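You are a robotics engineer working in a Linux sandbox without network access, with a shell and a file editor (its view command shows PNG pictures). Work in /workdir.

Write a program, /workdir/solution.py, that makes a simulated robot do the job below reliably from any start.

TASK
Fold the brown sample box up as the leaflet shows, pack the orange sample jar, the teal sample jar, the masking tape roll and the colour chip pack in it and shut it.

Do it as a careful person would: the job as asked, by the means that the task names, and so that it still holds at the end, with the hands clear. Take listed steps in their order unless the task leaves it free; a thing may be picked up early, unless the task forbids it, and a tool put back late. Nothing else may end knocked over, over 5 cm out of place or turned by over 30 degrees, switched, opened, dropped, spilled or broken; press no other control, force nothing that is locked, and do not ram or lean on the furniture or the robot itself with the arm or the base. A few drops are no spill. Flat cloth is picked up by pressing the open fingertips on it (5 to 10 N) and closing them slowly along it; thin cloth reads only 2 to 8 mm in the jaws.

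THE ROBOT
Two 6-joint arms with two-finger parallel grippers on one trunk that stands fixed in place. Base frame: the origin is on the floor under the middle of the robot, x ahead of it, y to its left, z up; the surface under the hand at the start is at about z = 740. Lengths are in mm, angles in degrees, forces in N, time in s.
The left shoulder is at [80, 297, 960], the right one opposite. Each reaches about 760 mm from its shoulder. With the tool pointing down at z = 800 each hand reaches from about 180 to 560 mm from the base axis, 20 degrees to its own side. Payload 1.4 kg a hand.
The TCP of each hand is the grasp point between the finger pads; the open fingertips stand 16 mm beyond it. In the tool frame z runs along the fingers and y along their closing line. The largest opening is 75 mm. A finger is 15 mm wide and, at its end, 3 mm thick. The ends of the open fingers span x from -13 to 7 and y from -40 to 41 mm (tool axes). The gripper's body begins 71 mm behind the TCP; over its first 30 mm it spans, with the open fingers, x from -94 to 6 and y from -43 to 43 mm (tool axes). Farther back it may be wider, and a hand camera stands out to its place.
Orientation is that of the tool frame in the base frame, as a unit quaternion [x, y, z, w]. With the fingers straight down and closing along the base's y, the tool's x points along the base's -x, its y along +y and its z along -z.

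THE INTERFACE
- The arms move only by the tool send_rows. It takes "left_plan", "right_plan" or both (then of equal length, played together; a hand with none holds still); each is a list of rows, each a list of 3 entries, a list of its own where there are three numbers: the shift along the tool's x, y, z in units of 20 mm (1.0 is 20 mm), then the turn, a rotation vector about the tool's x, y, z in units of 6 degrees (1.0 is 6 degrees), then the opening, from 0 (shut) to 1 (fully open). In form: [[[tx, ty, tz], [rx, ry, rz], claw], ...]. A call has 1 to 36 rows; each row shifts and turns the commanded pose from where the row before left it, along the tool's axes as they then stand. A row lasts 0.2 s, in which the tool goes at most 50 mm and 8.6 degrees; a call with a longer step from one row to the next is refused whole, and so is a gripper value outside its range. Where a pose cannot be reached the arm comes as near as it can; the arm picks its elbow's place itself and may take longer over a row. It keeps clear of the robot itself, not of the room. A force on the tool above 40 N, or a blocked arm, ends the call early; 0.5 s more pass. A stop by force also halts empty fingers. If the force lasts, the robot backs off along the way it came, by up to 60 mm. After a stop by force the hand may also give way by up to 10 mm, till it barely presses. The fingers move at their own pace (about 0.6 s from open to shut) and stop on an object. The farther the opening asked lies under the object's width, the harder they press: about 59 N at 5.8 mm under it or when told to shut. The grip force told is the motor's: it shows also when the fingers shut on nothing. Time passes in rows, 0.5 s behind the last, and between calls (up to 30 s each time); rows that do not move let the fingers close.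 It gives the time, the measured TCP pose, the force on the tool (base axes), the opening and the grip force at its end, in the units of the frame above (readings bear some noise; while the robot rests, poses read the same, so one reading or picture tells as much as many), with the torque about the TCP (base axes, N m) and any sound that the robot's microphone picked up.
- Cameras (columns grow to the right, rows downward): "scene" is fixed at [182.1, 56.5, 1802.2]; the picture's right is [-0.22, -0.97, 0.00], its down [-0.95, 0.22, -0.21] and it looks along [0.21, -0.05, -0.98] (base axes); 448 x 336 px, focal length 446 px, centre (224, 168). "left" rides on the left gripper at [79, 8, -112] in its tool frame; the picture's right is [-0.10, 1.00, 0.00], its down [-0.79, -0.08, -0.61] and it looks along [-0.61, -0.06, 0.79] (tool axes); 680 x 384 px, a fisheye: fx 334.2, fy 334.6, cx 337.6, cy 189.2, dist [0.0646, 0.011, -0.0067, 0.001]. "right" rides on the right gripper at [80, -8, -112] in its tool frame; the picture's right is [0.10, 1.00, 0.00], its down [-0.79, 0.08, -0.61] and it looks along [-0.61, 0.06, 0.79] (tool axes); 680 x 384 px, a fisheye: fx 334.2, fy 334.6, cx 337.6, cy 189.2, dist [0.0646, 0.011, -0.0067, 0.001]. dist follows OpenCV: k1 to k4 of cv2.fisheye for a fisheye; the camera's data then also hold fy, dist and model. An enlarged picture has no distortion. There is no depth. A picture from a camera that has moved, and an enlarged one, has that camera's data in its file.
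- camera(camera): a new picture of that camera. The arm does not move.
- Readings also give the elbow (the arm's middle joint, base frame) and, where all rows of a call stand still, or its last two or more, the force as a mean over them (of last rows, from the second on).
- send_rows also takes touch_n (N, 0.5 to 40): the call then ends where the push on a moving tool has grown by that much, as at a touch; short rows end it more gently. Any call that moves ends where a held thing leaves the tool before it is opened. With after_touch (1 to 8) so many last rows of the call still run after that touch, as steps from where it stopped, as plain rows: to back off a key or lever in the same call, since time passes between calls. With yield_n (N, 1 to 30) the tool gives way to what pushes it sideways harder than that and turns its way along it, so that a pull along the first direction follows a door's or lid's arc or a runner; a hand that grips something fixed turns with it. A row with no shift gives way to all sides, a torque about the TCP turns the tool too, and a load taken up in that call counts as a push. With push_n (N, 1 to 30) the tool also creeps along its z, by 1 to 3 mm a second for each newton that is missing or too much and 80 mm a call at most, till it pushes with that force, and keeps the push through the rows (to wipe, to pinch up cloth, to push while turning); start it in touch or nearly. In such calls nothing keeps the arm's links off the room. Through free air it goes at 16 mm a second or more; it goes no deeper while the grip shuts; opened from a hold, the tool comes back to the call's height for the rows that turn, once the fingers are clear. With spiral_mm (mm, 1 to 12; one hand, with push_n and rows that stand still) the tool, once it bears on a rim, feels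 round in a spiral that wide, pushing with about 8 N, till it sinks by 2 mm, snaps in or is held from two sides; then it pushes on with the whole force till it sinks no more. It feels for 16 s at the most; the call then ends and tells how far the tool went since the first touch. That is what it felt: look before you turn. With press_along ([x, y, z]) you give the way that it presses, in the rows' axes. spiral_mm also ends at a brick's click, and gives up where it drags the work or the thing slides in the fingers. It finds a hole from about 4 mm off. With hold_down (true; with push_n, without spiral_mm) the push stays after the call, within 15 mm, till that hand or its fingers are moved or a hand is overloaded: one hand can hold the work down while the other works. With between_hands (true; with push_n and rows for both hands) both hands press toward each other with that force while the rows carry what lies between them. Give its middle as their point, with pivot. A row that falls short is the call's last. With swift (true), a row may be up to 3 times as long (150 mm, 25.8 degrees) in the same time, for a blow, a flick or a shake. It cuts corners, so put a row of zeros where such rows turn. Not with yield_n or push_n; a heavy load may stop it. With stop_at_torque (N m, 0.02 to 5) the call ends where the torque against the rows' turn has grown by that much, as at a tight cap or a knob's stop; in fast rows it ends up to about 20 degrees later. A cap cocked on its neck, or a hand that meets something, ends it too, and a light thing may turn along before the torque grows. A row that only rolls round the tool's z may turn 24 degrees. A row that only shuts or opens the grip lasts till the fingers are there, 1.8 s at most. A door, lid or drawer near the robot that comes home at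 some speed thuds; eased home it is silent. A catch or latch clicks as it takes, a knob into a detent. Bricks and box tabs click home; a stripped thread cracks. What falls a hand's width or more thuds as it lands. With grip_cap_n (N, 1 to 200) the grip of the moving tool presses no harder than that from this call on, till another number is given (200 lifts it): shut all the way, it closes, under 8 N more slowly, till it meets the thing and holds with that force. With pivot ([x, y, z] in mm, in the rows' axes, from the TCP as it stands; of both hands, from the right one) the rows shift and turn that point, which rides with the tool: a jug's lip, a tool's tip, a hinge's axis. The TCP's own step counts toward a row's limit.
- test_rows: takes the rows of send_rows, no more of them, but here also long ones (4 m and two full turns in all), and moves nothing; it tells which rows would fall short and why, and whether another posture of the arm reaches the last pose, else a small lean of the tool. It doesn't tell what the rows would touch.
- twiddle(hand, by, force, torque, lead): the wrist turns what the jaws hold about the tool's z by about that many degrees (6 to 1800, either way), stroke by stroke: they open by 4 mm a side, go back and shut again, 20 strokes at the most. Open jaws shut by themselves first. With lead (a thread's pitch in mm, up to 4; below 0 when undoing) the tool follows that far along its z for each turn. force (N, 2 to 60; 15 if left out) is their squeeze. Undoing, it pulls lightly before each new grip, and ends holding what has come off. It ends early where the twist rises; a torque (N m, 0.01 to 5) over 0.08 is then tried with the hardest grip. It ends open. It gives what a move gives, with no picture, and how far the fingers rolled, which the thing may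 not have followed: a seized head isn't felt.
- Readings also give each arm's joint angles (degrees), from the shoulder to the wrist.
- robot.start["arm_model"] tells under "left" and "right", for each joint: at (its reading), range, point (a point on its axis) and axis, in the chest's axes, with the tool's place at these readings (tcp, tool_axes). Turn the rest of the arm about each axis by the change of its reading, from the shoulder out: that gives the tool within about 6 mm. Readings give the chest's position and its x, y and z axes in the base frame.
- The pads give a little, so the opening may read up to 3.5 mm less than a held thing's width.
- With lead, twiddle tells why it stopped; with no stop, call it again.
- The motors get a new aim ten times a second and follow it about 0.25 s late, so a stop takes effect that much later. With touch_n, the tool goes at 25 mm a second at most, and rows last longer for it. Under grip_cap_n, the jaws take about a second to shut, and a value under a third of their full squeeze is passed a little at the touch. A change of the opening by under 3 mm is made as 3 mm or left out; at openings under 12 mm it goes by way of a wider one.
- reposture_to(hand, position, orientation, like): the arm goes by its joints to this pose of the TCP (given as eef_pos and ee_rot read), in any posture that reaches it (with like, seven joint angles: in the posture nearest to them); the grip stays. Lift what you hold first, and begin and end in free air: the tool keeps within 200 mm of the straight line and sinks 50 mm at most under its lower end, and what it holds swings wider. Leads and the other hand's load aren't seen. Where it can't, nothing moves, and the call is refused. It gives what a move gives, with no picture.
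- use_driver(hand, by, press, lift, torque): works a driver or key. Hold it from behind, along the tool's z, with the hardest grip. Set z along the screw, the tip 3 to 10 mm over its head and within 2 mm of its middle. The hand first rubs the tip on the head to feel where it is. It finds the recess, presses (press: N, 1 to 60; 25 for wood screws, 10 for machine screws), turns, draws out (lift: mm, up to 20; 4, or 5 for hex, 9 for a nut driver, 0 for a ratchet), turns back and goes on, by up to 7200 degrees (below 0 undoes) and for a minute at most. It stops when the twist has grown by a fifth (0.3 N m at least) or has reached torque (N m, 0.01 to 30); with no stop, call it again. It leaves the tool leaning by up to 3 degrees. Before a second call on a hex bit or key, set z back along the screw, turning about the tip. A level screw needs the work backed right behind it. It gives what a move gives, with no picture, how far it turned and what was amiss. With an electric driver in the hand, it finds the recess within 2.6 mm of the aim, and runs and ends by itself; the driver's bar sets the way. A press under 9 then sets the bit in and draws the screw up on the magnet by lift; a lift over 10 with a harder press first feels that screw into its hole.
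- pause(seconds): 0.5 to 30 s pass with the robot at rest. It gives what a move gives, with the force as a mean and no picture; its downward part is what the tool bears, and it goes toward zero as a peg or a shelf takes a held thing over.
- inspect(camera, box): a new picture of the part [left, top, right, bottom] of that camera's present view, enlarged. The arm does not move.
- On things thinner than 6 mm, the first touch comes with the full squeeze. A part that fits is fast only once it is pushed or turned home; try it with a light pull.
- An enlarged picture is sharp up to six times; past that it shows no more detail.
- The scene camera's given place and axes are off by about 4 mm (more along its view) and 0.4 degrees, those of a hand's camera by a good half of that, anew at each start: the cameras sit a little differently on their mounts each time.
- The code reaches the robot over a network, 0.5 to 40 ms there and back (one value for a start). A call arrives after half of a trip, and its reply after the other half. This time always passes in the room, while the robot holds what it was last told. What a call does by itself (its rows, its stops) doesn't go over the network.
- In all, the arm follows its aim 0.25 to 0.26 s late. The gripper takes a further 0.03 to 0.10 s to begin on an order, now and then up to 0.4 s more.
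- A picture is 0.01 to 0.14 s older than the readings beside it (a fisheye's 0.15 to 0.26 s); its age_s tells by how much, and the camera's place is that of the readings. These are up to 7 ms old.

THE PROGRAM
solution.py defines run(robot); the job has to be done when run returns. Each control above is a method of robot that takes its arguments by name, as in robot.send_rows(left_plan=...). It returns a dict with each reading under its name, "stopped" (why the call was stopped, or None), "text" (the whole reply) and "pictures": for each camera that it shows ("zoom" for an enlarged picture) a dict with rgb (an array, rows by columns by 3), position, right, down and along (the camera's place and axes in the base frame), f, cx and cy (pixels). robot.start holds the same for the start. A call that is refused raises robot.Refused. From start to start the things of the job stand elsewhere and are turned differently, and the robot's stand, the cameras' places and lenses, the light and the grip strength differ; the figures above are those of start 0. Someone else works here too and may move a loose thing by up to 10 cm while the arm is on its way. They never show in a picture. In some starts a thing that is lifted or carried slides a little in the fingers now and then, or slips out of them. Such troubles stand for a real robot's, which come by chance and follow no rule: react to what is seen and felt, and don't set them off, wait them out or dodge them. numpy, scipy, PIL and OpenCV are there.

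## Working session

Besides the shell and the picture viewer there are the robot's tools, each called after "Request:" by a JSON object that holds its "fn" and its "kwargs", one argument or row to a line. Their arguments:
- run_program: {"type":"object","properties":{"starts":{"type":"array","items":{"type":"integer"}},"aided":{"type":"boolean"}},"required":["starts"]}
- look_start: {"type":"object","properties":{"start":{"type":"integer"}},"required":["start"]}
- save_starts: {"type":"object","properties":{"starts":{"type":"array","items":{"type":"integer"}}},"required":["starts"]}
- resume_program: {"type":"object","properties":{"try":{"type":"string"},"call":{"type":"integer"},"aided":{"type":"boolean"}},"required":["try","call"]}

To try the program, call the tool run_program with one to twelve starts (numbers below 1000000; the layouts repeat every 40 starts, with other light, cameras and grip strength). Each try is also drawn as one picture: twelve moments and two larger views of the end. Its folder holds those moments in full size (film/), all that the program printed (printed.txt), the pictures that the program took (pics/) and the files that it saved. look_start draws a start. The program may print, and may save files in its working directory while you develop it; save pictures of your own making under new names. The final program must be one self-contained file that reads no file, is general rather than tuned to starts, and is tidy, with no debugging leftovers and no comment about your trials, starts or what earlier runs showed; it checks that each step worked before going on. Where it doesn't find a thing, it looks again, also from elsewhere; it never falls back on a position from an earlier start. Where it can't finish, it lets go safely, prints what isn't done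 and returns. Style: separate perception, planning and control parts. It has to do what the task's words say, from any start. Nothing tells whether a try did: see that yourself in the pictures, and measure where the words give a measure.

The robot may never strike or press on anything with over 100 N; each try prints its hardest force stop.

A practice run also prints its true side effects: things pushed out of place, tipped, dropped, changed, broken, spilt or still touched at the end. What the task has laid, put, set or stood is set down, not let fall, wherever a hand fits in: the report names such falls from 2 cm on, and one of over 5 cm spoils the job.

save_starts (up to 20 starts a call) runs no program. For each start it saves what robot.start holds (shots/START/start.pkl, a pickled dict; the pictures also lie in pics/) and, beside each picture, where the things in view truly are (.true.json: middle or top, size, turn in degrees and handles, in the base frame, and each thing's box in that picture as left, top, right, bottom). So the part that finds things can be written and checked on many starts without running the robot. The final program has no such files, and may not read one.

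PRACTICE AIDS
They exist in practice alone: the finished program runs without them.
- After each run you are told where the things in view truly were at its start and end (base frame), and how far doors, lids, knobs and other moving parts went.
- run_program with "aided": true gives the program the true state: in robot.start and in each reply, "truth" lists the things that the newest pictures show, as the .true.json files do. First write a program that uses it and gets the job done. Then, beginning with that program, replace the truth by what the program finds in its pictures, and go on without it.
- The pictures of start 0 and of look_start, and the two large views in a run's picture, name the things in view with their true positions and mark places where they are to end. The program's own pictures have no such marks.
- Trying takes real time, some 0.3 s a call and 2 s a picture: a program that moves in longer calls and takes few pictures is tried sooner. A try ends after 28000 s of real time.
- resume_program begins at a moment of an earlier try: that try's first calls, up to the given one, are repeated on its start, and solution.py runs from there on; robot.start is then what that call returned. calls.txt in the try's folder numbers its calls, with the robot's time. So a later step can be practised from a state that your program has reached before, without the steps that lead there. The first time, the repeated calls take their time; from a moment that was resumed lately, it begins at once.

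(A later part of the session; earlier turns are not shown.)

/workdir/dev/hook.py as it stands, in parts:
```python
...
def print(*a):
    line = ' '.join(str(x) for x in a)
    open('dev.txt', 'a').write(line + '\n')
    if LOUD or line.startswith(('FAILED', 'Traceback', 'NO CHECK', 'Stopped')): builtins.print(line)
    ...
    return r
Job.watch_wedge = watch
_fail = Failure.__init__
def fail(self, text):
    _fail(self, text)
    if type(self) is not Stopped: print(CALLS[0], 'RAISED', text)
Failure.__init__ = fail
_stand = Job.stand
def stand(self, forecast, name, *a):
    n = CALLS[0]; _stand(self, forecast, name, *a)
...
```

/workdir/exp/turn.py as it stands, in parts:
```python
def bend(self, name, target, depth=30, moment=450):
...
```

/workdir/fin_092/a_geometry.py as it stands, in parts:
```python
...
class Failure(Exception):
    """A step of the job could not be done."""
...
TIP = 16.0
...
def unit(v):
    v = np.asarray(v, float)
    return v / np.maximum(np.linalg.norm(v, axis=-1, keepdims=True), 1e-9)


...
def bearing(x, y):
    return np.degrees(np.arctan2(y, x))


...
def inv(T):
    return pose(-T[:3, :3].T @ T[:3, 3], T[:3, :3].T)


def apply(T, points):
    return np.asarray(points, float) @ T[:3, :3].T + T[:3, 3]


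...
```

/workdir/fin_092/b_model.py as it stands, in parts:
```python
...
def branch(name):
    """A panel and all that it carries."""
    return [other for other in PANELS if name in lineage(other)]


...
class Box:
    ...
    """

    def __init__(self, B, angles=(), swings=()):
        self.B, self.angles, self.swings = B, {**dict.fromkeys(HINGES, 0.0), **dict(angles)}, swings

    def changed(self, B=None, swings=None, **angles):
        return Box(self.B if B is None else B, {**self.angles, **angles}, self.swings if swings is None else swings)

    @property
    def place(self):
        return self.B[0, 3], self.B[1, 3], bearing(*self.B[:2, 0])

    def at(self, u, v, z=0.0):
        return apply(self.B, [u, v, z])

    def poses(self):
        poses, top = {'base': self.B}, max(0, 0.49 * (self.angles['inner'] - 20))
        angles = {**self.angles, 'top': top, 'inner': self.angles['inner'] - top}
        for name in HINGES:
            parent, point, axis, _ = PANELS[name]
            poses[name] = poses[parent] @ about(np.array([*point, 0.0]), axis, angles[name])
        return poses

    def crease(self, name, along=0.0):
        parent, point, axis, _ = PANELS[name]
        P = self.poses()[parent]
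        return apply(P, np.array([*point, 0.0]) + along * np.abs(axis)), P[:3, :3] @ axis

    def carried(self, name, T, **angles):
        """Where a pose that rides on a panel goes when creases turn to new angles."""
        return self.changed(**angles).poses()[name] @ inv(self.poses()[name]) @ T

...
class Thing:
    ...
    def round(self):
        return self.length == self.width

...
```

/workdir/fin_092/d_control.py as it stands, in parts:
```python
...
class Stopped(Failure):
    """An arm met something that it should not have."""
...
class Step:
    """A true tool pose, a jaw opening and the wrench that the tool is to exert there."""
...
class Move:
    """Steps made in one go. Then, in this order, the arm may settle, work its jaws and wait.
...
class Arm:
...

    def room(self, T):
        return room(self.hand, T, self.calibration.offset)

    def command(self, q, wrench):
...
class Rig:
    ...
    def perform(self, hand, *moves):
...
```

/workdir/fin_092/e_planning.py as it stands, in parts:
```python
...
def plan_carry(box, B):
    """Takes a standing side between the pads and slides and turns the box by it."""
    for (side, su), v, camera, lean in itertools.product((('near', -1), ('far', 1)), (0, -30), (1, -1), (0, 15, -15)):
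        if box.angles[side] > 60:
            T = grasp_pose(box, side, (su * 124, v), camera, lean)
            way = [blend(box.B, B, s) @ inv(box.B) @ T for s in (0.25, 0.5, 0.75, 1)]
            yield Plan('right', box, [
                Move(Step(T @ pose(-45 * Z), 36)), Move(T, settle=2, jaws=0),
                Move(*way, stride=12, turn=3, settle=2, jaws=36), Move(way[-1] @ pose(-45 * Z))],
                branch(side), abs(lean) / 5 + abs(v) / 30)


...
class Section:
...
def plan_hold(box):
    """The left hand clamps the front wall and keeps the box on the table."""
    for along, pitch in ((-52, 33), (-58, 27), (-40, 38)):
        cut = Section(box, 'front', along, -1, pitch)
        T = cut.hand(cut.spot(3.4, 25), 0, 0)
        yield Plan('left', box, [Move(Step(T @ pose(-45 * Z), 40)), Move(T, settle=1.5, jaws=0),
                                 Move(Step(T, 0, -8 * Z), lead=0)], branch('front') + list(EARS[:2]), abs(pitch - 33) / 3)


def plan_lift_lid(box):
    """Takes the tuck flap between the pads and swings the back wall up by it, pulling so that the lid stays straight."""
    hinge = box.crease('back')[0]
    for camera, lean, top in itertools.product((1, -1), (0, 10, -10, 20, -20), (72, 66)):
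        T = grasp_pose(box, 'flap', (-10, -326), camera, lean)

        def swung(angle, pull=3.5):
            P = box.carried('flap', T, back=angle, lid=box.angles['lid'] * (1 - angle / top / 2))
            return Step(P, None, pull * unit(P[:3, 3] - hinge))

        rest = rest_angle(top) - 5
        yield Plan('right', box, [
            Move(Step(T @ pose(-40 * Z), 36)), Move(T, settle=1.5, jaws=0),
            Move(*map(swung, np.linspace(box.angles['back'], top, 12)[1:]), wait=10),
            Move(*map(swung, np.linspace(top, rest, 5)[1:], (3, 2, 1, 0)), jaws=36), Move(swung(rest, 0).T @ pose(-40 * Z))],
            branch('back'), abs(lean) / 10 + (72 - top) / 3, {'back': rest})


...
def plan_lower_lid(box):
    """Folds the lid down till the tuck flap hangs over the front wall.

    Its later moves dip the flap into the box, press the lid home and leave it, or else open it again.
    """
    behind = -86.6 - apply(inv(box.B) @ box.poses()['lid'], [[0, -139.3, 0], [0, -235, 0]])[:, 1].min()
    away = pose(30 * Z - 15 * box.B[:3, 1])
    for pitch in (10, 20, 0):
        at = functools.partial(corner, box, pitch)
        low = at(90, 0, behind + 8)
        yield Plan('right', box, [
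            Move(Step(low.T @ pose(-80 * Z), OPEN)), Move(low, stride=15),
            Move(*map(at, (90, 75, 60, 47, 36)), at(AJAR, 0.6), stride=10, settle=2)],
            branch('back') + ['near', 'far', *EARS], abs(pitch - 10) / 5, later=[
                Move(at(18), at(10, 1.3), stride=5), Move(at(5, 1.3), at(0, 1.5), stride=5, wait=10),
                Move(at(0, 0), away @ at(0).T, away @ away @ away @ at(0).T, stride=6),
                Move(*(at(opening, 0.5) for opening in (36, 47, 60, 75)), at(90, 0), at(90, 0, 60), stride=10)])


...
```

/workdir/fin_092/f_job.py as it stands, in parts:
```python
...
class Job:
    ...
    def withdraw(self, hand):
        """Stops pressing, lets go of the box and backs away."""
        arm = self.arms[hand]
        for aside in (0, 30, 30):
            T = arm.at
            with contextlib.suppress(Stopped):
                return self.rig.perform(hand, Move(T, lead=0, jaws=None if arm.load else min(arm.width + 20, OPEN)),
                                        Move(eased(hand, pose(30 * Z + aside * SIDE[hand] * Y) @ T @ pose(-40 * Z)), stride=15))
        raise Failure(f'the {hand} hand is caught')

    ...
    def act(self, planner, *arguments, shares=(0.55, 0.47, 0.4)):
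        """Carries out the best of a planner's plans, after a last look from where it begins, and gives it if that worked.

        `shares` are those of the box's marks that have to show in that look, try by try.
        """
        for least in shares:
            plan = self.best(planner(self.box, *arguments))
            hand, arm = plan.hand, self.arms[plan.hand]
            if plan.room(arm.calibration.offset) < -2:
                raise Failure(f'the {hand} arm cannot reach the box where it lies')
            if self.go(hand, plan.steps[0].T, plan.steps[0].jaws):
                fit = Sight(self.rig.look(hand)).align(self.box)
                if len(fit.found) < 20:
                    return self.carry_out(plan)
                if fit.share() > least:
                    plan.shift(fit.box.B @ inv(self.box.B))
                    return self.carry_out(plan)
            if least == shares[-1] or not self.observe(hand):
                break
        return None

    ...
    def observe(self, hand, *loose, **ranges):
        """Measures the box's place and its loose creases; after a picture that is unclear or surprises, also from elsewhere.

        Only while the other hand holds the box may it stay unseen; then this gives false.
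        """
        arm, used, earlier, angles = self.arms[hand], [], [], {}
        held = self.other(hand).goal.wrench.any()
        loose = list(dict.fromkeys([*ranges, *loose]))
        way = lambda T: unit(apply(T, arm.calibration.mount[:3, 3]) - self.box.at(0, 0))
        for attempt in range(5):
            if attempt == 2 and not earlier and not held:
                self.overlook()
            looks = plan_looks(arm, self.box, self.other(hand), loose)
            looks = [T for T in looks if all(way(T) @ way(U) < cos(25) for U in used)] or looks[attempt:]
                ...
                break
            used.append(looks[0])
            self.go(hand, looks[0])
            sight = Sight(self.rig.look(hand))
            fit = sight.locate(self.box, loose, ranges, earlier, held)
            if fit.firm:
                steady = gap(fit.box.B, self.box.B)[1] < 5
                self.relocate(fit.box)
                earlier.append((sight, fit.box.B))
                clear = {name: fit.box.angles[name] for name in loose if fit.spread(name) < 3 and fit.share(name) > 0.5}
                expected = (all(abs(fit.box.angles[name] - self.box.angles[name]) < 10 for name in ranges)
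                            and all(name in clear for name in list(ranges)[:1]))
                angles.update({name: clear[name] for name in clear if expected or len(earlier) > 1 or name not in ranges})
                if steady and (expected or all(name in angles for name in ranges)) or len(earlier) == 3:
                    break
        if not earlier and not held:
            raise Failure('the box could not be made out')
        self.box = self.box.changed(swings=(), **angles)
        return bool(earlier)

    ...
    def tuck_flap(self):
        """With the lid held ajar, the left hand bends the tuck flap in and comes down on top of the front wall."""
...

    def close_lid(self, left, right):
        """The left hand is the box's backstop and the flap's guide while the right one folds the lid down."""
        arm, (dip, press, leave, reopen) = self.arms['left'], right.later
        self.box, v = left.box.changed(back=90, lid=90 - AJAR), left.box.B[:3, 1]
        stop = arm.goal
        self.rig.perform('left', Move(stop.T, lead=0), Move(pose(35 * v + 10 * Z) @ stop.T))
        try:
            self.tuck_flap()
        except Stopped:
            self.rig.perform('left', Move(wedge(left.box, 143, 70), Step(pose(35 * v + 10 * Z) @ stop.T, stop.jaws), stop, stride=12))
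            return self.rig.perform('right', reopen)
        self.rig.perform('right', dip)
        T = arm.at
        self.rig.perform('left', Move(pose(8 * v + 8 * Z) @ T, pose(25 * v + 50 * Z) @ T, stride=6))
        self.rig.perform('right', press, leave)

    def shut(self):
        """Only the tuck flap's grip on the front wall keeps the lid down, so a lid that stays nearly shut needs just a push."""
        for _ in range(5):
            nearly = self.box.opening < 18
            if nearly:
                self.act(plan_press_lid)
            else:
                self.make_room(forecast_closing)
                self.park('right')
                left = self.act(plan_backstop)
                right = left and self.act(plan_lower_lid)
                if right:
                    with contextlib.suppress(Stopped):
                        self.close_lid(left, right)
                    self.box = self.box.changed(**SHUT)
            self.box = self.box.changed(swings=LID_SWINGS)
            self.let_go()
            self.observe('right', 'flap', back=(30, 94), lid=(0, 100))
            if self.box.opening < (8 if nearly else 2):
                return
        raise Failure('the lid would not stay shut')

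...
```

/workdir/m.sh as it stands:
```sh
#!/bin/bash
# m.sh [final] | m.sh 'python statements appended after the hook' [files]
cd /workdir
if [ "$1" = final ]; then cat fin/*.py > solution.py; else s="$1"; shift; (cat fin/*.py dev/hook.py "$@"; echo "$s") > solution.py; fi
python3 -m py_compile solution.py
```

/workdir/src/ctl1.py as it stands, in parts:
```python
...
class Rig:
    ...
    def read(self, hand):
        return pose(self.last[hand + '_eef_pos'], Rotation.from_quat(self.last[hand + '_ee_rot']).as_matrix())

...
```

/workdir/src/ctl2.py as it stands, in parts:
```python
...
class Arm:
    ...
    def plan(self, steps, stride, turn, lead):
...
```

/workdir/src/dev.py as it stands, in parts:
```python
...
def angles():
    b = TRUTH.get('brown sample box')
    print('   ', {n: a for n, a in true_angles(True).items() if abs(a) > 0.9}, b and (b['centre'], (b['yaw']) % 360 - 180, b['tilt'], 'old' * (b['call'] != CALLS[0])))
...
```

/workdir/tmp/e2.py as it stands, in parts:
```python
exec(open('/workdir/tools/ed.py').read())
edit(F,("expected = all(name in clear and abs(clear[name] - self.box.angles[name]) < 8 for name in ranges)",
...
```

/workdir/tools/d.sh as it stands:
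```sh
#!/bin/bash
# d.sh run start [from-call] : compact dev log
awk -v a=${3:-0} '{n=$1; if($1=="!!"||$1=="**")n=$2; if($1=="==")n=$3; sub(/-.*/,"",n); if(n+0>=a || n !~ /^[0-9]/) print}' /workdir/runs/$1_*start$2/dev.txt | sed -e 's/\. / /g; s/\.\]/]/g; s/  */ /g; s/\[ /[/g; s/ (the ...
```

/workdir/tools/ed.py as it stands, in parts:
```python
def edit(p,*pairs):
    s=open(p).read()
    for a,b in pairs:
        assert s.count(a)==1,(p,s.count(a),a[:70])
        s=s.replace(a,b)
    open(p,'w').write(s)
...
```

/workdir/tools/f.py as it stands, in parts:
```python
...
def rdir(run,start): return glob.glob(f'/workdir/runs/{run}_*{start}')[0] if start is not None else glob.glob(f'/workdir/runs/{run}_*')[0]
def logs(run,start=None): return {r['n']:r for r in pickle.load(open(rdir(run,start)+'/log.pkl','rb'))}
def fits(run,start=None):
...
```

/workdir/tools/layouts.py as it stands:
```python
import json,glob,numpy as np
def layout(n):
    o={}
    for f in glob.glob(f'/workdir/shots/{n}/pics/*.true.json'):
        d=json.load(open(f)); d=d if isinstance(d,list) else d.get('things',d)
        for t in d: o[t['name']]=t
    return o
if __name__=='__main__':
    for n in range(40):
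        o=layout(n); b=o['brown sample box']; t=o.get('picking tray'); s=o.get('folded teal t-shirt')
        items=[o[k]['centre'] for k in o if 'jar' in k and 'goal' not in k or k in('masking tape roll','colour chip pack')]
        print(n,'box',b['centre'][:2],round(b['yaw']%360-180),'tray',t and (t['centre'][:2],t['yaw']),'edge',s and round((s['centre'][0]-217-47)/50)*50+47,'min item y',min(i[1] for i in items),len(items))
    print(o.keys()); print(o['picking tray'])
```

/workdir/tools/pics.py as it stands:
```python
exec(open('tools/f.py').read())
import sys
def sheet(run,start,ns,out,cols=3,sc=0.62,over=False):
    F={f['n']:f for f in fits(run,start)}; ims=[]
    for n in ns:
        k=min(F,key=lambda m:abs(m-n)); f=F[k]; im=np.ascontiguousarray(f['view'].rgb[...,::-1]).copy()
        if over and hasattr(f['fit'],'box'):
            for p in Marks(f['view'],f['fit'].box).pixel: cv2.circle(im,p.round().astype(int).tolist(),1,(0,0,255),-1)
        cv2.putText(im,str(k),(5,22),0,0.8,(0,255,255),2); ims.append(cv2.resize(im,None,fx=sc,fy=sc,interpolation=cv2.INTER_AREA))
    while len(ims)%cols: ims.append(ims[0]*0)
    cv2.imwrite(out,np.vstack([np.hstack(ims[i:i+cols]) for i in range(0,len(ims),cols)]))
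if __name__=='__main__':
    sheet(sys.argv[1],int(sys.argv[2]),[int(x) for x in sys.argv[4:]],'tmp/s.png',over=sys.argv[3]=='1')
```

```bash
cd /workdir && for s in 66 46 2 5 11 13 16 19 18; do echo "-- $s"; W=130 tools/d.sh 092 $s 0 | sed -n '/next shut/,$p' | grep -v "heldleft\|^cpu" | grep -v "see .* lid [0-9/]* flap [0-9/]*$" | tail -n +2 | head -16; done
```

```text
-- 66
793-803 carry [420 -240 -10] room 45 cost 0 al 0.84/130 [-1.3 3.5 -0.4 0.1] 
806 see 0.94 [421 -239 -9] err [-12 -10 -1] near 88/89 far 93/89
807-816 backstop room 60 cost 0 al 0.94/198 [7.4 -4.9 -2.6 -0.4] 
816-825 lower_lid room 12 cost 2 al 0.91/109 [-0.2 1.6 1.8 0.5] 
 flap [102.6 89.3] true [103.8 87.2] L [-1.9 124.9 67.7] back 90
 flap [101.3 87.9] true [102.8 85.8] L [-1.1 102 63.1] back 90
 flap [91.9 81.4] true [92.5 79.4] L [-3.8 92.7 58.8] back 90
 flap [91.2 85.7] true [92 83.5] L [-3.8 92.2 64 ] back 90
 flap [78.9 82.4] true [79.7 79.6] L [-4.2 80.4 60.6] back 90
846 see 0.92 [423 -246 -11] err [-12 -20 -3] lid 65/63 flap 42/100?
 flap [101.3 115.7] true [73.3 81.5] L [-4.8 73.9 62.5] back 90
857 see 0.94 [425 -223 -6] err [-10 -7 -1] back 89/88 lid 98/94 flap 86/85?
== CK 858 t 1750 next end real 2032
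-- 46
805-816 carry [410 -80 0] room 36 cost 0 al 0.98/132 [2 3.2 2 0.1] 
819 see 0.93 [414 -79 -0] err [8 4 1] near 88/89 far 92/89
820-829 backstop room 32 cost 0 al 0.92/183 [-4.5 2.4 -1.1 -0.1] 
829-838 lower_lid room 18 cost 0 al 0.85/101 [-4.5 3.8 -2 0.3] 
 flap [103.1 76.1] true [104.6 74 ] L [6.2 123.6 66.8] back 90
 flap [101.2 73.8] true [102.5 71.6] L [3 104 62.2] back 90
 flap [89.7 72.1] true [90.6 70.2] L [2.7 92.7 60.2] back 90
853 see 0.79 [420 -73 5] err [6 6 1] lid 66/66? flap 94/97?
 flap [77 78.3] true [76.5 73.6] L [-5.1 78.7 63.3] back 90
856 see 0.74 [410 -73 5] err [-4 5 -0] lid 65/65 flap 94/103?
 flap [76.1 81.1] true [71.5 75.3] L [5 73.9 64.9] back 90
867 see 0.97 [421 -67 6] err [9 6 0] back 89/88 lid 90/95 flap 86/85?
== CK 868 t 1802 next end real 2200
-- 2
866-876 carry [410 -80 0] room 38 cost 0 al 0.95/129 [-0.7 3.2 1.4 0 ] 
879 see 0.90 [411 -80 -0] err [-1 -2 -0] near 89/89 far 91/90
880-889 backstop room 33 cost 0 al 0.93/208 [-1.7 0.9 -5.7 0.5] 
889-898 lower_lid room 19 cost 0 al 0.93/97 [-3.3 -0.1 -2.1 0.4] 
 flap [100.5 83.3] true [102.4 81.3] L [1.7 125.5 62.4] back 90
907 see 0.74 [416 -75 5] err [-5 -1 -0] lid 69/69 flap 74/60?
 flap [91.9 78.2] true [102.1 81.4] L [1.6 102.1 63.6] back 90
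 flap [89.4 82.3] true [90.6 80.3] L [1.6 90.8 62 ] back 90
 flap [74.6 85.1] true [76.2 83.1] L [1.6 76.4 64.8] back 90
924 see 0.96 [419 -66 7] err [-0 1 -0] back 87/88 lid 90/95 flap 85/85?
924-932 press_lid room 13 cost 0 al 0.83/161 [-3.8 1.7 2.4 0.2] 
936 see 0.98 [414 -66 7] err [-5 1 -0] back 85/88 lid 100/95? flap 86/85?
== CK 937 t 1938 next end real 2281
-- 5
844-853 backstop room 44 cost 0 al 0.95/210 [1.3 -3.6 -6.2 -0 ] 
853-862 lower_lid room 28 cost 0 al 0.82/111 [-2.3 0.9 -1.1 0.3] 
 flap [98.4 70.8] true [103.6 74.1] L [4.1 121 64.2] back 90
 flap [99 73.3] true [99.6 71.3] L [2.8 101.3 62.7] back 90
 flap [86.5 72.3] true [87.3 70.6] L [3.3 89.5 61.8] back 90
 flap [68.1 75.9] true [70.5 76.2] L [2.6 72.3 66 ] back 90
888-896 press_lid room 37 cost 3 al 0.98/130 [-2.5 2.7 -0.3 0 ] 
900 see 0.97 [431 -49 5] err [-9 -4 -2] back 86/88 lid 93/95 flap 86/85?
== CK 901 t 1881 next end real 2198
-- 11
1004-1016 carry [440 -210 -20] room 16 cost 0 al 0.88/159 [-0.5 4 2 0.5] 
1019 see 0.86 [441 -208 -20] err [23 2 1] near 88/89 far 92/90
1020-1029 backstop room 50 cost 0 al 0.96/200 [-12.2 5.3 -6.3 1.5] 
1029-1038 lower_lid room 12 cost 0 al 0.76/120 [-4.5 -5.3 -2.3 0.5] 
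 flap [98.7 101.6] true [99.9 98.3] L [11.7 127.3 65.4] back 90
 flap [98.7 99.8] true [100 98] L [5.2 103.2 62.4] back 90
 flap [92.8 96.4] true [94.3 94.7] L [5.8 92.2 61.2] back 90
 flap [75.5 90.4] true [76.9 88.7] L [1.1 75.8 62.6] back 90
1064 see 0.96 [453 -201 -13] err [28 5 -0] back 85/88 lid 94/95 flap 86/85?
== CK 1065 t 2232 next end real 2600
-- 13
782-794 carry [370 -120 -5] room 21 cost 0 al 0.96/131 [0.6 2.6 0.6 0 ] 
797 see 0.93 [373 -121 -5] err [-15 -1 -0] near 89/90 far 92/89
798-807 backstop room 28 cost 0 al 0.87/170 [1.5 -6.5 -1 -0.2] 
807-816 lower_lid room 18 cost 0 al 0.82/100 [-3 2.4 -1.7 0.2] 
 flap [90.7 67.1] true [102.4 77.4] L [-5 123.1 65.1] back 90
825 see 0.82 [381 -125 -6] err [-7 -6 -1] lid 71/70 flap 79/64?
 flap [90.8 66.9] true [99.8 75.5] L [-6.2 101.5 65.1] back 90
 flap [87.3 72.4] true [88 71.3] L [0.4 90.6 60.8] back 90
 flap [71.9 73.9] true [71.3 74.1] L [0.3 74 63.6] back 90
842 see 0.99 [374 -112 -3] err [-14 1 0] back 88/88 lid 90/94 flap 86/85?
== CK 843 t 1744 next end real 2105
-- 16
919-929 carry [380 -110 -5] room 25 cost 0 al 0.94/129 [-0.4 3.4 0.2 -0.3] 
932 see 0.92 [380 -108 -5] err [-15 -3 -1] near 88/89 far 91/89
933-942 backstop room 29 cost 0 al 0.90/191 [-1 -1.6 -2.4 0.2] 
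942-951 lower_lid room 20 cost 0 al 0.75/113 [-3 1.5 -1.3 0.2] 
 flap [105 86.8] true [102.3 79.6] L [6 123.6 64.1] back 90
 flap [103.1 84.8] true [100.5 78.4] L [6.1 101.2 63.7] back 90
 flap [87.5 76.4] true [89.5 76.9] L [4.6 91 61.5] back 90
 flap [75.1 80.3] true [76.2 79.2] L [3.2 77.8 64.2] back 90
977 see 0.99 [389 -94 4] err [-14 -1 -1] back 87/88 lid 91/95 flap 86/85?
977-985 press_lid room 23 cost 0 al 0.97/111 [0.1 -1.2 -0 -0.3] 
989 see 0.98 [389 -93 4] err [-14 -0 -1] back 88/88 lid 90/95 flap 86/85?
== CK 990 t 2064 next end real 2524
-- 19
753-763 carry [390 -100 -5] room 31 cost 0 al 0.96/135 [-1.2 2.6 1.8 0.1] 
766 see 0.86 [390 -99 -5] err [10 3 0] near 88/89 far 91/89
767-776 backstop room 30 cost 0 al 0.90/175 [1.2 -5.6 -5.4 0.1] 
776-785 lower_lid room 17 cost 0 al 0.83/121 [-3.3 -0.6 -1.1 0.5] 
 flap [82.9 74.4] true [101.9 87.4] L [0.1 122 65.6] back 90
 flap [99 88] true [101 87.1] L [-3.2 98.8 63.2] back 90
 flap [91.1 85.2] true [92.3 83.7] L [-3.8 90.5 59.5] back 90
 flap [90.7 86.3] true [92.3 84.7] L [-3.7 90.4 61 ] back 90
 flap [78.6 91.6] true [79.8 90.1] L [-4.1 78.7 66.4] back 90
 flap [73.2 91.3] true [74.3 90 ] L [-4.3 73.2 66.1] back 90
817 see 0.97 [400 -84 3] err [12 6 0] back 86/88 lid 91/94 flap 86/85?
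817-825 press_lid room 13 cost 0 al 0.98/109 [0.5 -0.6 0.5 -0.4] 
829 see 0.96 [401 -84 3] err [13 6 -0] back 87/88 lid 96/95 flap 86/85?
== CK 830 t 1738 next end real 2086
-- 18
798-808 carry [360 -120 -5] room 18 cost 0 al 0.92/137 [-1.8 3.5 1.7 0.1] 
811 see 0.92 [360 -119 -5] err [-4 5 0] near 90/91 far 92/89
812-821 backstop room 19 cost 0 al 0.85/174 [4.4 -9.2 -4.1 0.2] 
821-830 lower_lid room 13 cost 0 al 0.87/107 [-3.9 0.7 -1.4 0.2] 
 flap [97.4 102.1] true [99.2 99.4] L [-1.5 114.7 65 ] back 90
 flap [91.9 96 ] true [95 95.8] L [-3.3 93.8 63.2] back 90
 flap [77.8 98.2] true [80.1 97 ] L [-3.7 78.6 64.2] back 90
 flap [74.1 97 ] true [76.3 95.7] L [-7.6 74.7 64.6] back 90
856 see 0.91 [355 -66 -7] err [1 11 0] back 50/60 lid 70/61 flap 89/18?
859 see+ 0.91 [353 -73 -7] err [-1 4 0] back 52/52 lid 57/57 flap 84/6?
 !! 860 row 20 (right): force at 82 N
867 see 0.19 WEAK [339 -71 1] err [41 -112 13] 
870 see 0.17 WEAK [367 65 -21] err [91 -2 -22] 
876 see 0.02 WEAK [456 -407 -22] err [180 -474 -23] 
879 see 0.00 WEAK [358 -108 8] err [82 -175 7] 
882 see 0.02 WEAK [630 -224 9] err [354 -291 8] 
```

```bash
cd /workdir && cat > tmp/c18.py <<'E'
exec(open('/workdir/tools/f.py').read())
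L=logs('092','start18')
for n in range(852,868):
    r=L[n]; x=r['arms']['right']; l=r['arms']['left']
    print(n,r['control'][:6],'R',x['at'][:3,3].round(),x['at'][:3,2].round(2),'goal',x['goal'][:3,3].round(),'F',x['force'],'w',x['width'],'L',l['at'][:3,3].round())
print(L[860]['text'])
F=[f for f in fits('092','start18') if f['n']==859][-1]; print(F['truth'],F['fit'].box.angles)
E
python3 tmp/c18.py; python3 tools/pics.py 092 18 0 856 859 867 870 876 879
```

```text
852 send_r R [ 343. -229.  890.] [ 0.2  0.2 -1. ] goal [ 345. -228.  891.] F [0.1, 0.6, -2.9] w 74.9 L [269. 448. 999.]
853 send_r R [ 247. -518. 1022.] [ 0.3 -0.  -1. ] goal [ 250. -520. 1020.] F [-0.9, 0.3, -2.6] w 74.9 L [ 269.  448. 1000.]
854 send_r R [ 276. -104.  977.] [ 0.1 -0.2 -1. ] goal [ 275. -103.  976.] F [-1.9, -2.4, -0.8] w 74.9 L [ 270.  448. 1000.]
855 pause R [ 276. -104.  977.] [ 0.1 -0.2 -1. ] goal [ 275. -103.  976.] F [-2.1, -2.5, -0.5] w 74.9 L [ 270.  448. 1001.]
856 camera R [ 276. -104.  977.] [ 0.1 -0.2 -1. ] goal [ 275. -103.  976.] F None w 74.9 L [ 270.  448. 1001.]
857 send_r R [ 212. -298.  977.] [ 0.4  0.2 -0.9] goal [ 214. -299.  975.] F [1.1, 1.3, 2.5] w 74.9 L [ 270.  449. 1001.]
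858 pause R [ 213. -298.  977.] [ 0.4  0.2 -0.9] goal [ 214. -299.  975.] F [-0.1, 1.6, 1.8] w 74.9 L [ 270.  449. 1001.]
859 camera R [ 213. -298.  977.] [ 0.4  0.2 -0.9] goal [ 214. -299.  975.] F None w 74.9 L [ 270.  449. 1001.]
860 send_r R [447. -86. 934.] [ 0.2  0.  -1. ] goal [441. -83. 835.] F [0.1, 0.9, 4.6] w 35.9 L [ 270.  449. 1002.]
861 send_r R [447. -86. 934.] [ 0.2  0.  -1. ] goal [447. -86. 934.] F [0.1, 0.8, 3.9] w 35.9 L [ 270.  449. 1002.]
862 send_r R [450. -85. 936.] [ 0.2  0.  -1. ] goal [447. -86. 934.] F [0.8, 0.6, 4.1] w 55.8 L [ 270.  449. 1002.]
863 send_r R [444. -86. 995.] [ 0.1  0.  -1. ] goal [ 441.  -87. 1004.] F [-6.9, -5.2, -2.7] w 56.2 L [ 270.  449. 1002.]
864 repost R [441. -89. 995.] [ 0.1  0.  -1. ] goal [ 441.  -87. 1004.] F [-0.7, -1.4, 0.4] w 56.2 L [ 270.  449. 1002.]
865 send_r R [308.  17. 885.] [ 0.2 -0.4 -0.9] goal [322.  66. 855.] F [7.4, -0.1, 19.7] w 75.3 L [ 270.  449. 1002.]
866 pause R [307.  16. 884.] [ 0.2 -0.4 -0.9] goal [322.  66. 855.] F [7.0, 0.3, 18.4] w 75.3 L [ 270.  449. 1002.]
867 camera R [307.  16. 884.] [ 0.2 -0.4 -0.9] goal [322.  66. 855.] F None w 75.3 L [ 270.  449. 1002.]
t: 1835.3
left_eef_pos: [264.0, 448.6, 1006.2]
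left_ee_rot: [0.006, 0.993, 0.008, 0.12]
left_ft_force: [0.8, -0.2, -0.7]
left_torque: [0.01, 0.02, 0.01]
left_width: 74.5
left_finger_force: 0.0
left_joint angles: [-35.1, -7.1, 0.0, 104.3, 71.0, 82.8, -35.0]
left_elbow: [50.0, 293.1, 1222.0]
right_eef_pos: [453.5, -88.1, 936.2]
right_ee_rot: [-0.674, 0.734, -0.06, 0.068]
right_ft_force: [0.1, 0.9, 4.6]
right_torque: [0.09, 0.22, 0.0]
right_width: 35.9
right_finger_force: 0.0
right_joint angles: [34.8, 38.4, 0.0, 63.8, 69.1, 95.7, -50.7]
right_elbow: [211.0, -195.0, 1166.8]
right joints allow a turn about the tool's z of: [170.0, -60.0]
chest position: [0.2, 0.2, 959.9]
chest axes: [[1.0, 0.0, 0.0001], [0.0, 1.0, 0.0], [-0.0001, 0.0, 1.0]]
stops so far: 1, the hardest at 82 N
stopped in row 20 (right hand): the force on the tool passed its limit at 82 N (the readings are from after the stop); the commanded pose is now the measured one
(array([[  1. ,   0.1,   0. , 354. ],
       [ -0.1,   1. ,   0. , -77. ],
       [  0. ,   0. ,   1. , 741.5],
       [  0. ,   0. ,   0. ,   1. ]]), {'front': 89.5, 'inner': 179.3, 'near front ear': 89.6, 'near': 90.9, 'far front ear': 89.6, 'far': 89.4, 'back': 52.3, 'near back ear': 88.1, 'near wing': 92.5, 'lid': 56.7, 'far back ear': 86.9, 'far wing': 89.2, 'flap': 6.0, 'TOP': 88.3}) {'front': np.float64(90.14309103293338), 'top': np.float64(0.06743481086914571), 'inner': np.float64(180.02837810336865), 'back': np.float64(51.99038401577251), 'lid': np.float64(57.07132917264846), 'flap': np.float64(83.78289148855748), 'far': np.float64(91.77185165431189), 'far wing': np.float64(89.68734855219722), 'far front ear': np.float64(90.0), 'far back ear': np.float64(85.37721936058696), 'near': np.float64(91.18259439538409), 'near wing': np.float64(91.96406150365853), 'near front ear': np.float64(90.0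), 'near back ear': np.float64(87.21739123422174)}
```

View /workdir/tmp/s.png

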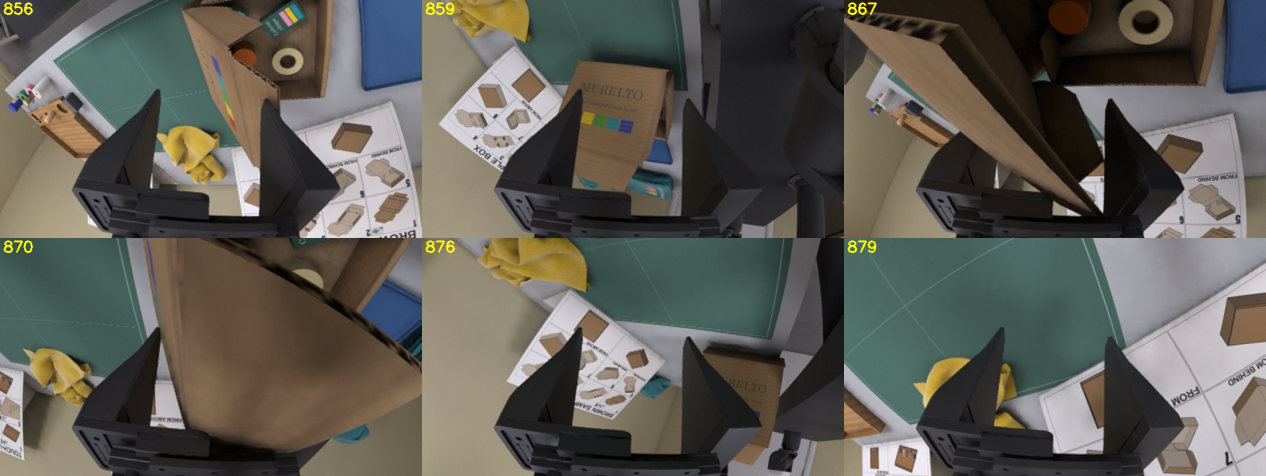

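```bash
cd /workdir && W=140 tools/d.sh 092 21 0 | grep -v heldleft | grep "cal \|table"; W=140 tools/d.sh 092 21 0 | sed -n '/next raise_lid/,$p' | grep -v heldleft | head -24; for s in 66 46 2 5 11 13 15 16 18 19 50; do echo "-- $s"; W=120 tools/d.sh 092 $s 0 | sed -n '/next raise_lid/,/next pack/p' | grep -A1 "lift_lid" | grep -v "^--"; done
```

```text
15 cal right 5 [1 -0.6 -0.2 -6.4 2.4 0.7 0.4 -0.5 0.7 -0.1 0.1 0.1] cast [1 -4] err [27.7 -0.3 0.4]
table edge 210.0 right -685.0 tray [408.7 53.3] [151.2 237.1] None
52 cal right 12 [0.7 -0.5 0.2 -7 2.2 0.3 0.6 -0.3 -0.2 -0.1 0.1 0.1] cast [1 -4] err [26.5 -1.8 -0 ]
74 cal left 7 [-0.9 1.3 -0.8 -2 1.3 -1.9 -1.7 -0.3 -0.1 -0.1 0.1 0 ] cast [-0 -4] err [22 2.6 0.6]
== CK 714 t 1437 next raise_lid real 1545
714-726 carry [470 -190 -10] room 32 cost 0 al 0.95/130 [-1.6 2.8 -1.5 -0.4] 
729 see 0.94 [468 -185 -11] err [28 -1 0] near 89/90 far 91/90
733 see 0.91 [462 -182 -10] err [22 2 1] 
733-743 hold room 32 cost 0 al 0.92/333 [-0.6 3.1 -3.3 -0.2] 
746 see 0.92 [469 -185 -11] err [29 -3 0] lid -1/0 flap 59/59 back 0/-0
746-760 lift_lid room 12 cost 2 al 0.79/204 [3.3 -2 -1.7 -0.3] 
763 al 0.45/80 [-0.4 3 0.1 0.2]
760-763 push_lid room 18 cost 2 al 0.45/80 [-0.4 3 0.1 0.2] STOPPED
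770 see 0.98 [469 -195 -11] err [28 -1 -0] back 10/8 lid 18/21 flap 55/56
773 see+ 0.93 [469 -193 -11] err [28 1 0] back 8/8 lid 21/21 flap 50/56?
777 see 0.90 [462 -191 -10] err [21 3 1] 
777-786 hold room 33 cost 0 al 0.91/320 [0 2.8 -3.2 0.1] 
789 see 0.95 [471 -194 -11] err [30 -1 0] lid 21/21 flap 54/56 back 8/8
789-803 lift_lid room 12 cost 4 al 0.95/233 [-0.2 -3.6 0.2 -0.2] 
806 see 0.94 [466 -201 -11] err [26 -2 0] back 17/8 lid 22/24 flap 54/54
809 see+ 0.93 [471 -204 -11] err [31 -5 -0] back 16/8 lid 23/24 flap 54/54
809-823 lift_lid room 12 cost 4 al 0.92/261 [-1.9 2.5 1.9 0.2] 
826 see 0.97 [467 -201 -11] err [28 1 0] back 17/8 lid 23/24 flap 54/53
829 see+ 0.94 [467 -205 -11] err [28 -3 -0] back 18/8 lid 22/24 flap 53/53
829-837 push_lid room 13 cost 2 al 0.92/75 [3 -1.9 3.5 1.2] 
844 see 0.94 [471 -193 -9] err [28 -0 1] back 12/13 lid 39/38 flap 54/53
847 see+ 0.94 [472 -193 -10] err [29 -0 0] back 14/13 lid 36/38 flap 51/53?
847-859 carry [470 -220 -10] room 33 cost 0 al 0.96/130 [-2.3 0.4 -1.6 -0.2] 
-- 66
619-631 lift_lid room 13 cost 1 al 0.90/238 [0.3 3.1 -2 -0.3] 
634 al 0.51/84 [2.5 -2.8 0.7 0.8]
-- 46
644-658 lift_lid room 14 cost 2 al 0.92/195 [-1.5 1.5 -3.8 0.5] 
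661 see 0.73 [461 -70 5] err [6 5 1] back 25/-0 lid 1/-0 flap 58/58
-- 2
716-730 lift_lid room 11 cost 2 al 0.95/195 [-2.4 -0.9 -5 0.4] 
733 see 0.51 WEAK [491 -64 5] err [-5 4 0] back 65/-0? lid 42/-0? flap 61/59?
-- 5
693-706 lift_lid room 11 cost 2 al 0.93/195 [-1.9 1.2 -3.9 0.3] 
709 see 0.62 WEAK [497 -97 -4] err [-6 6 0] back 25/0 lid 5/-0 flap 41/59?
-- 11
620-634 lift_lid room 17 cost 2 al 0.88/213 [0.5 -3.2 -4.2 -0.5] 
637 see 0.93 [437 -161 -5] err [21 7 1] back 24/24 lid 3/2 flap 61/60?
-- 13
626-638 lift_lid room 20 cost 2 al 0.93/217 [-1.9 0.2 -3.6 -0 ] 
638-646 push_lid room 12 cost 0 al 0.93/56 [3.9 4 7.2 -1.2] 
-- 15
774-786 lift_lid room 12 cost 2 al 0.92/201 [-1.9 -0.7 -6 0.2] 
786-794 push_lid room 18 cost 0 al 0.76/110 [22.4 -3.8 2.4 -0.7] 
-- 16
781-794 lift_lid room 17 cost 1 al 0.94/238 [0.8 -2.3 -3.4 -0.6] 
797 see 0.84 [426 -228 -10] err [-19 -2 -0] back 28/26 lid -2/-0 flap 58/60
-- 18
602-613 lift_lid room 11 cost 2 al 0.84/203 [-4.8 0.4 -7.7 0.4] 
616 al 0.27/97 [2.7 1.9 2.8 0.4]
-- 19
612-624 lift_lid room 13 cost 2 al 0.96/249 [-2.2 -1.3 -2.4 0 ] 
627 see 0.41 WEAK [449 -67 4] err [10 10 0] back 60/-0? lid 26/-0? flap 60/58?
-- 50
698-712 lift_lid room 25 cost 2 al 0.98/204 [-1.4 0.3 -3.7 -0.1] 
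715 al 0.25/87 [4.8 -5.3 3.4 2.2]
```

```bash
cd /workdir && cat > tmp/lf.py <<'E'
exec(open('/workdir/tools/f.py').read())
run=sys.argv[1]
for s in sys.argv[2:]:
    L=logs(run,'start'+s); F=fits(run,'start'+s)
    for line in open(rdir(run,'start'+s)+'/dev.txt'):
        if 'lift_lid' in line:
            a,b=map(int,line.split()[0].split('-'))
            B=[g for g in F if g['kind']=='align' and g['n']<b][-1]['fit'].box.B
            print('start',s,line[:60])
            for n in range(b-7,b):
                r=L[n]; l=r['arms']['left']; x=r['arms']['right']
                if x['force'] is None: continue
                tip=lambda T: apply(inv(B)@T,TIP*Z)
                pol=lambda T: np.array([tip(T)[0],np.hypot(tip(T)[1]+86.6,tip(T)[2]),bearing(-tip(T)[1]-86.6,tip(T)[2]), bearing(-(B[:3,:3].T@T[:3,2])[2],(B[:3,:3].T@T[:3,2])[1])])
                print(n,r['control'][:5],'R',pol(x['at']),pol(x['goal']),'w',x['width'],'F',(np.array(x['force'])@B[:3,:3]).round(),'L',tip(l['at']),(np.array(l['force'])@B[:3,:3]).round())
            break
E
python3 tmp/lf.py 092 21 11 16 13 5
```

```text
start 21 746-760 lift_lid room 12 cost 2 al 0.79/204 [ 3.3 -2.  -1.7 
753 send_ R [-11.7 228.9   4.   31. ] [-10.  228.8   4.9  31. ] w 36.0 F [ 1. -1. -1.] L [-68.   89.6  23.1] [-0.  2.  9.]
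754 send_ R [-10.1 228.7   4.9  31. ] [-10.  228.8   4.9  31. ] w 36.0 F [ 0. -2. -2.] L [-68.   89.6  23.1] [-1.  1.  9.]
755 send_ R [ -9.5 228.7   5.   31. ] [-10.  228.8   4.9  31. ] w 2.1 F [-0.  0.  0.] L [-68.1  89.7  23.1] [-0.  1.  9.]
756 send_ R [ -7.5 224.1  75.8 -40.5] [-10.  228.8  76.7 -40.9] w 2.1 F [-4. -5. -5.] L [-64.7  80.6  23.5] [-2.  2.  7.]
757 pause R [ -9.2 229.2  75.2 -42. ] [-10.  228.8  76.7 -40.9] w 2.1 F [-3. -4. -4.] L [-64.6  80.3  23.6] [-1.  1.  6.]
758 send_ R [ -9.  234.3  36.6  -4. ] [-10.  228.8  37.6  -1.8] w 2.1 F [ 1. -1.  3.] L [-65.   80.2  23.3] [-0. -1.  6.]
759 send_ R [ -7.9 229.2  37.3  -1.9] [-10.  228.8  37.6  -1.8] w 36.1 F [0. 2. 1.] L [-65.   80.3  23.3] [-0.  0.  7.]
start 11 620-634 lift_lid room 17 cost 2 al 0.88/213 [ 0.5 -3.2 -4.2 
627 send_ R [-11.2 227.3   4.4  30.5] [-10.  228.4   4.4  30.3] w 35.9 F [-1.  2.  0.] L [-58.9  89.3  27.5] [-0. -1.  9.]
628 send_ R [-10.6 228.2   4.3  30.3] [-10.  228.4   4.4  30.3] w 35.9 F [-2.  2.  0.] L [-58.9  89.3  27.5] [-0. -2.  7.]
629 send_ R [-10.5 228.3   4.3  30.3] [-10.  228.4   4.4  30.3] w 2.1 F [-1.  3.  1.] L [-58.9  89.3  27.5] [ 1. -0.  8.]
630 send_ R [ -7.9 238.7  75.1 -44.4] [-10.  228.4  76.6 -42. ] w 2.1 F [-3. -3. -2.] L [-57.6  84.9  27.6] [-1. -1.  7.]
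631 pause R [ -9.1 239.3  75.  -44.7] [-10.  228.4  76.6 -42. ] w 2.1 F [-3. -3. -2.] L [-57.7  85.   27.6] [-1.  0.  6.]
632 send_ R [ -9.3 233.9  36.4  -4.4] [-10.  228.4  37.3  -2.7] w 2.1 F [-0. -0.  1.] L [-57.5  84.4  27.6] [ 1. -0.  7.]
633 send_ R [ -8.5 229.3  36.6  -2.8] [-10.  228.4  37.3  -2.7] w 36.1 F [ 1. -1.  2.] L [-57.5  84.4  27.6] [1. 0. 7.]
start 16 781-794 lift_lid room 17 cost 1 al 0.94/238 [ 0.8 -2.3 -3.4 
787 send_ R [ -8.3 229.3   5.4  30.2] [-10.  228.7   5.3  30.3] w 35.9 F [-1.  0.  2.] L [-55.7  85.3  27.8] [ 3. -3.  9.]
788 send_ R [-10.2 228.5   5.2  30.3] [-10.  228.7   5.3  30.3] w 35.9 F [-3.  2.  2.] L [-55.7  85.3  27.8] [ 2. -2.  7.]
789 send_ R [-10.5 228.    5.1  30.5] [-10.  228.7   5.3  30.3] w 2.2 F [-3.  2.  2.] L [-55.7  85.3  27.8] [ 2. -4.  8.]
790 send_ R [ -9.  234.6  75.2 -42.1] [-10.  228.7  76.6 -41.1] w 2.2 F [-5. -4. -3.] L [-55.5  84.4  27.6] [-3.  1.  6.]
791 pause R [ -9.6 235.3  75.4 -42.4] [-10.  228.7  76.6 -41.1] w 2.2 F [-4. -3. -3.] L [-55.5  84.2  27.6] [-2.  2.  7.]
792 send_ R [-12.3 233.   36.1  -3.9] [-10.  228.7  37.4  -1.9] w 2.2 F [-6.  1. -0.] L [-55.1  82.5  27.6] [0. 1. 6.]
793 send_ R [-10.8 230.2  36.6  -2.7] [-10.  228.7  37.4  -1.9] w 36.2 F [-4.  1. -1.] L [-55.   82.5  27.6] [0. 0. 7.]
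start 13 626-638 lift_lid room 20 cost 2 al 0.93/217 [-1.9  0.2 -3.6 
631 send_ R [-12.4 229.2   5.1  28.8] [-10.  228.1   5.2  28.6] w 35.9 F [-1. -0.  2.] L [-46.7  82.7  27.2] [ 1. -2.  8.]
632 send_ R [ -9.1 228.    5.4  28.7] [-10.  228.1   5.2  28.6] w 35.9 F [ 1. -1. -1.] L [-46.7  82.7  27.2] [ 1. -2.  8.]
633 send_ R [ -8.9 227.    5.5  29. ] [-10.  228.1   5.2  28.6] w 2.2 F [ 1. -2. -0.] L [-46.7  82.7  27.2] [ 2. -2.  8.]
634 send_ R [ -7.8 233.2  75.2 -44.8] [-10.  228.   76.6 -43. ] w 1.9 F [-2. -4. -2.] L [-46.4  82.7  27.2] [-0. -1.  8.]
635 pause R [ -8.  233.7  75.4 -44.9] [-10.  228.   76.6 -43. ] w 1.9 F [-2. -4. -2.] L [-46.4  82.7  27.2] [ 0. -2.  9.]
636 send_ R [ -7.7 232.8  36.7  -5.3] [-10.  228.   37.3  -3.6] w 2.2 F [ 0. -1.  2.] L [-46.2  80.4  27.3] [-1.  1. 11.]
637 send_ R [ -7.  229.6  36.8  -4.2] [-10.  228.   37.3  -3.6] w 36.2 F [-1.  0.  2.] L [-46.2  80.6  27.3] [ 0. -1.  7.]
start 5 693-706 lift_lid room 11 cost 2 al 0.93/195 [-1.9  1.2 -3.9 
699 send_ R [ -9.2 230.    5.2  31. ] [-10.  228.8   5.   30.8] w 36.0 F [-4.  1.  3.] L [-52.1  82.3  24.6] [-1.  1.  7.]
700 send_ R [ -9.4 229.2   5.   30.4] [-10.  228.8   5.   30.8] w 36.0 F [-2.  0.  1.] L [-52.1  82.3  24.5] [-1.  1.  7.]
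701 send_ R [ -9.4 228.8   5.1  30.5] [-10.  228.8   5.   30.8] w 2.0 F [-2.  0.  2.] L [-52.1  82.3  24.5] [-0.  0.  7.]
702 send_ R [ -8.5 235.   74.9 -41.9] [-10.  228.8  76.9 -41.1] w 2.0 F [-3. -5. -3.] L [-51.9  81.9  24.7] [-2.  0.  6.]
703 pause R [ -9.2 235.8  75.  -42.4] [-10.  228.8  76.9 -41.1] w 2.0 F [-4. -6. -2.] L [-51.9  81.7  24.8] [0. 1. 7.]
704 send_ R [ -8.5 234.7  36.9  -3.4] [-10.  228.8  37.8  -2. ] w 2.0 F [ 0. -1.  2.] L [-52.2  79.2  24.7] [-0. -1.  6.]
705 send_ R [ -8.7 231.6  36.7  -2.1] [-10.  228.8  37.8  -2. ] w 36.0 F [-1. -0.  2.] L [-52.2  79.3  24.7] [-0. -1.  6.]
```

```bash
cd /workdir && cat tools/ed.py && python3 - <<'E'
exec(open('/workdir/tools/ed.py').read())
edit(D,("""    def room(self, T):
        return room(self.hand, T, self.calibration.offset)
""","""    @property
    def lag(self):
        \"\"\"How far above its goal the point is with which the tool presses down.\"\"\"
        return apply(self.at @ inv(self.goal.T), self.goal.presses)[2] - self.goal.presses[2]

    def room(self, T):
        return room(self.hand, T, self.calibration.offset)
"""))
edit(E,("Move(Step(T, 0, -8 * Z), lead=0)], branch('front')","Move(Step(T, 0, -16 * Z), lead=0)], branch('front')"),
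('''    """Takes the tuck flap between the pads and swings the back wall up by it, pulling so that the lid stays straight."""''',
'''    """Takes the tuck flap between the pads and swings the back wall up by it.

    A pull and a backward twist of the flap take load off the lid's crease, so that the back wall's is the one to bend.
    """'''),
("""        def swung(angle, pull=3.5):
            P = box.carried('flap', T, back=angle, lid=box.angles['lid'] * (1 - angle / top / 2))
            return Step(P, None, pull * unit(P[:3, 3] - hinge))
""","""        def swung(angle, strain=1.0):
            P = box.carried('flap', T, back=angle, lid=box.angles['lid'] * (1 - angle / top / 2), flap=box.angles['flap'] - 12 * strain)
            outward = unit(P[:3, 3] - hinge)
            return Step(P, None, strain * (4.5 * outward + 2 * np.cross(axis, outward)))
"""),
("    hinge = box.crease('back')[0]\n","    hinge, axis = box.crease('back')\n"),
("(3, 2, 1, 0)), jaws=36)","(0.8, 0.55, 0.3, 0)), jaws=36)"),
("""    Its later moves dip the flap into the box, press the lid home and leave it, or else open it again.""",
"""    Its later moves press the lid home and leave it, or else open it again; before that they dip the flap in, ever harder."""),
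("""                Move(at(18), at(10, 1.3), stride=5), Move(at(5, 1.3), at(0, 1.5), stride=5, wait=10),
""","""                Move(at(18), at(10, 1.3), stride=5, wait=1), *(Move(at(10, push), wait=1) for push in (1.8, 2.3, 2.8, 3.3)),
                Move(at(5, 1.3), at(0, 1.5), stride=5, wait=10),
"""))
edit(F,("""        arm, (dip, press, leave, reopen) = self.arms['left'], right.later""","""        arm, (*dips, press, leave, reopen) = self.arms['left'], right.later"""),
("""            self.tuck_flap()
        except Stopped:""","""            self.tuck_flap()
            self.dip_flap(dips)
        except Stopped:"""),
("""        self.rig.perform('right', dip)
        T = arm.at
""","""        T = arm.at
"""),
("""    def close_lid(self, left, right):""","""    def dip_flap(self, dips):
        \"\"\"Presses the lid till the tuck flap has slid down the left fingers into the box.\"\"\"
        for dip in dips:
            self.rig.perform('right', dip)
            if self.arms['right'].lag < 3:
                return
        raise Stopped('the tuck flap would not slide down')

    def close_lid(self, left, right):"""),
("""        arm, used, earlier, angles = self.arms[hand], [], [], {}""","""        arm, used, earlier, seen, angles = self.arms[hand], [], [], [], {}"""),
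("""                earlier.append((sight, fit.box.B))
""","""                earlier.append((sight, fit.box.B))
                seen.append([fit.box.angles[name] for name in ranges])
"""),
("""        self.box = self.box.changed(swings=(), **angles)
        return bool(earlier)""","""        agreed = {name: np.median(values) for name, values in zip(ranges, zip(*seen)) if len(values) > 1 and np.ptp(values) < 8}
        self.box = self.box.changed(swings=(), **{**agreed, **angles})
        return bool(earlier)"""))
E
grep -n "def shut" -A22 fin/f_job.py | head -5; grep -h "room .* cost" runs/092_*/dev.txt | sed 's/.*-[0-9]* \([a-z_]*\) .*cost \([0-9]*\).*/\1 \2/' | sort -k1,1 -k2,2n | awk '{m[$1]=$2} END{for(k in m) print k, m[k]}'
```

```text
def edit(p,*pairs):
    s=open(p).read()
    for a,b in pairs:
        assert s.count(a)==1,(p,s.count(a),a[:70])
        s=s.replace(a,b)
    open(p,'w').write(s)
def between(p,a,b):
    s=open(p).read(); i=s.index(a); return s[i:s.index(b,i)]
A,B,C,D,E,F=['/workdir/fin/'+n+'.py' for n in ('a_geometry','b_model','c_vision','d_control','e_planning','f_job')]; H='/workdir/dev/hook.py'
476:    def shut(self):
477-        """Only the tuck flap's grip on the front wall keeps the lid down, so a lid that stays nearly shut needs just a push."""
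478-        for _ in range(5):
479-            nearly = self.box.opening < 18
480-            if nearly:
roll_over 0
overfold 6
lock 0
stand 7
press_lid 3
place 10
ear 2
carry 8
drag 0
raise_front 2
room 7
crease 2
backstop 0
hold 2
pin 1
push_lid 2
lower_lid 2
lift_lid 4
```

```bash
cd /workdir && python3 - <<'E'
exec(open('/workdir/tools/ed.py').read())
edit(F,("""                raise Failure(f'the {hand} arm cannot reach the box where it lies')
""","""                raise Failure(f'the {hand} arm cannot reach the box where it lies')
            if plan.shortfall > 9:
                break
"""),
("""        for _ in range(5):
            nearly = self.box.opening < 18
""","""        for _ in range(5):
            if self.box.angles['flap'] < 30:
                raise Failure('the tuck flap was bent back')
            nearly = self.box.opening < 18
"""),
("""            self.observe('right', 'flap', back=(30, 94), lid=(0, 100))
            if self.box.opening < (8 if nearly else 2):""","""            self.observe('right', back=(30, 94), lid=(0, 100), flap=(-6, 94))
            if self.box.opening < (8 if nearly else 2) and self.box.angles['flap'] > 30:"""))
edit(E,("(('near', -1), ('far', 1)), (0, -30), (1, -1)","(('near', -1), ('far', 1)), (0, -30, 35), (1, -1)"))
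edit(H,("Job.watch_wedge = watch\n","""Job.watch_wedge = watch
_dip = Job.dip_flap
def dip(self, dips):
    n = CALLS[0]
    try: _dip(self, dips)
    finally: print(CALLS[0], 'dips', (CALLS[0] - n) // 2, 'lag %.1f' % self.arms['right'].lag)
Job.dip_flap = dip
"""))
E
./m.sh "STOP=None"; grep "== CK" runs/092_start18/dev.txt | tail -2;  grep "== CK" runs/092_start21/dev.txt | tail -2; grep "== CK" runs/092_start15/dev.txt | tail -2
```

```text
== CK 665 t 1402 next pack real 1623
== CK 798 t 1688 next shut real 2077
== CK 713 t 1436 next fold_flap real 1544
== CK 714 t 1437 next raise_lid real 1545
== CK 909 t 1856 next shut real 2163
== CK 1003 t 2106 next end real 2457
```

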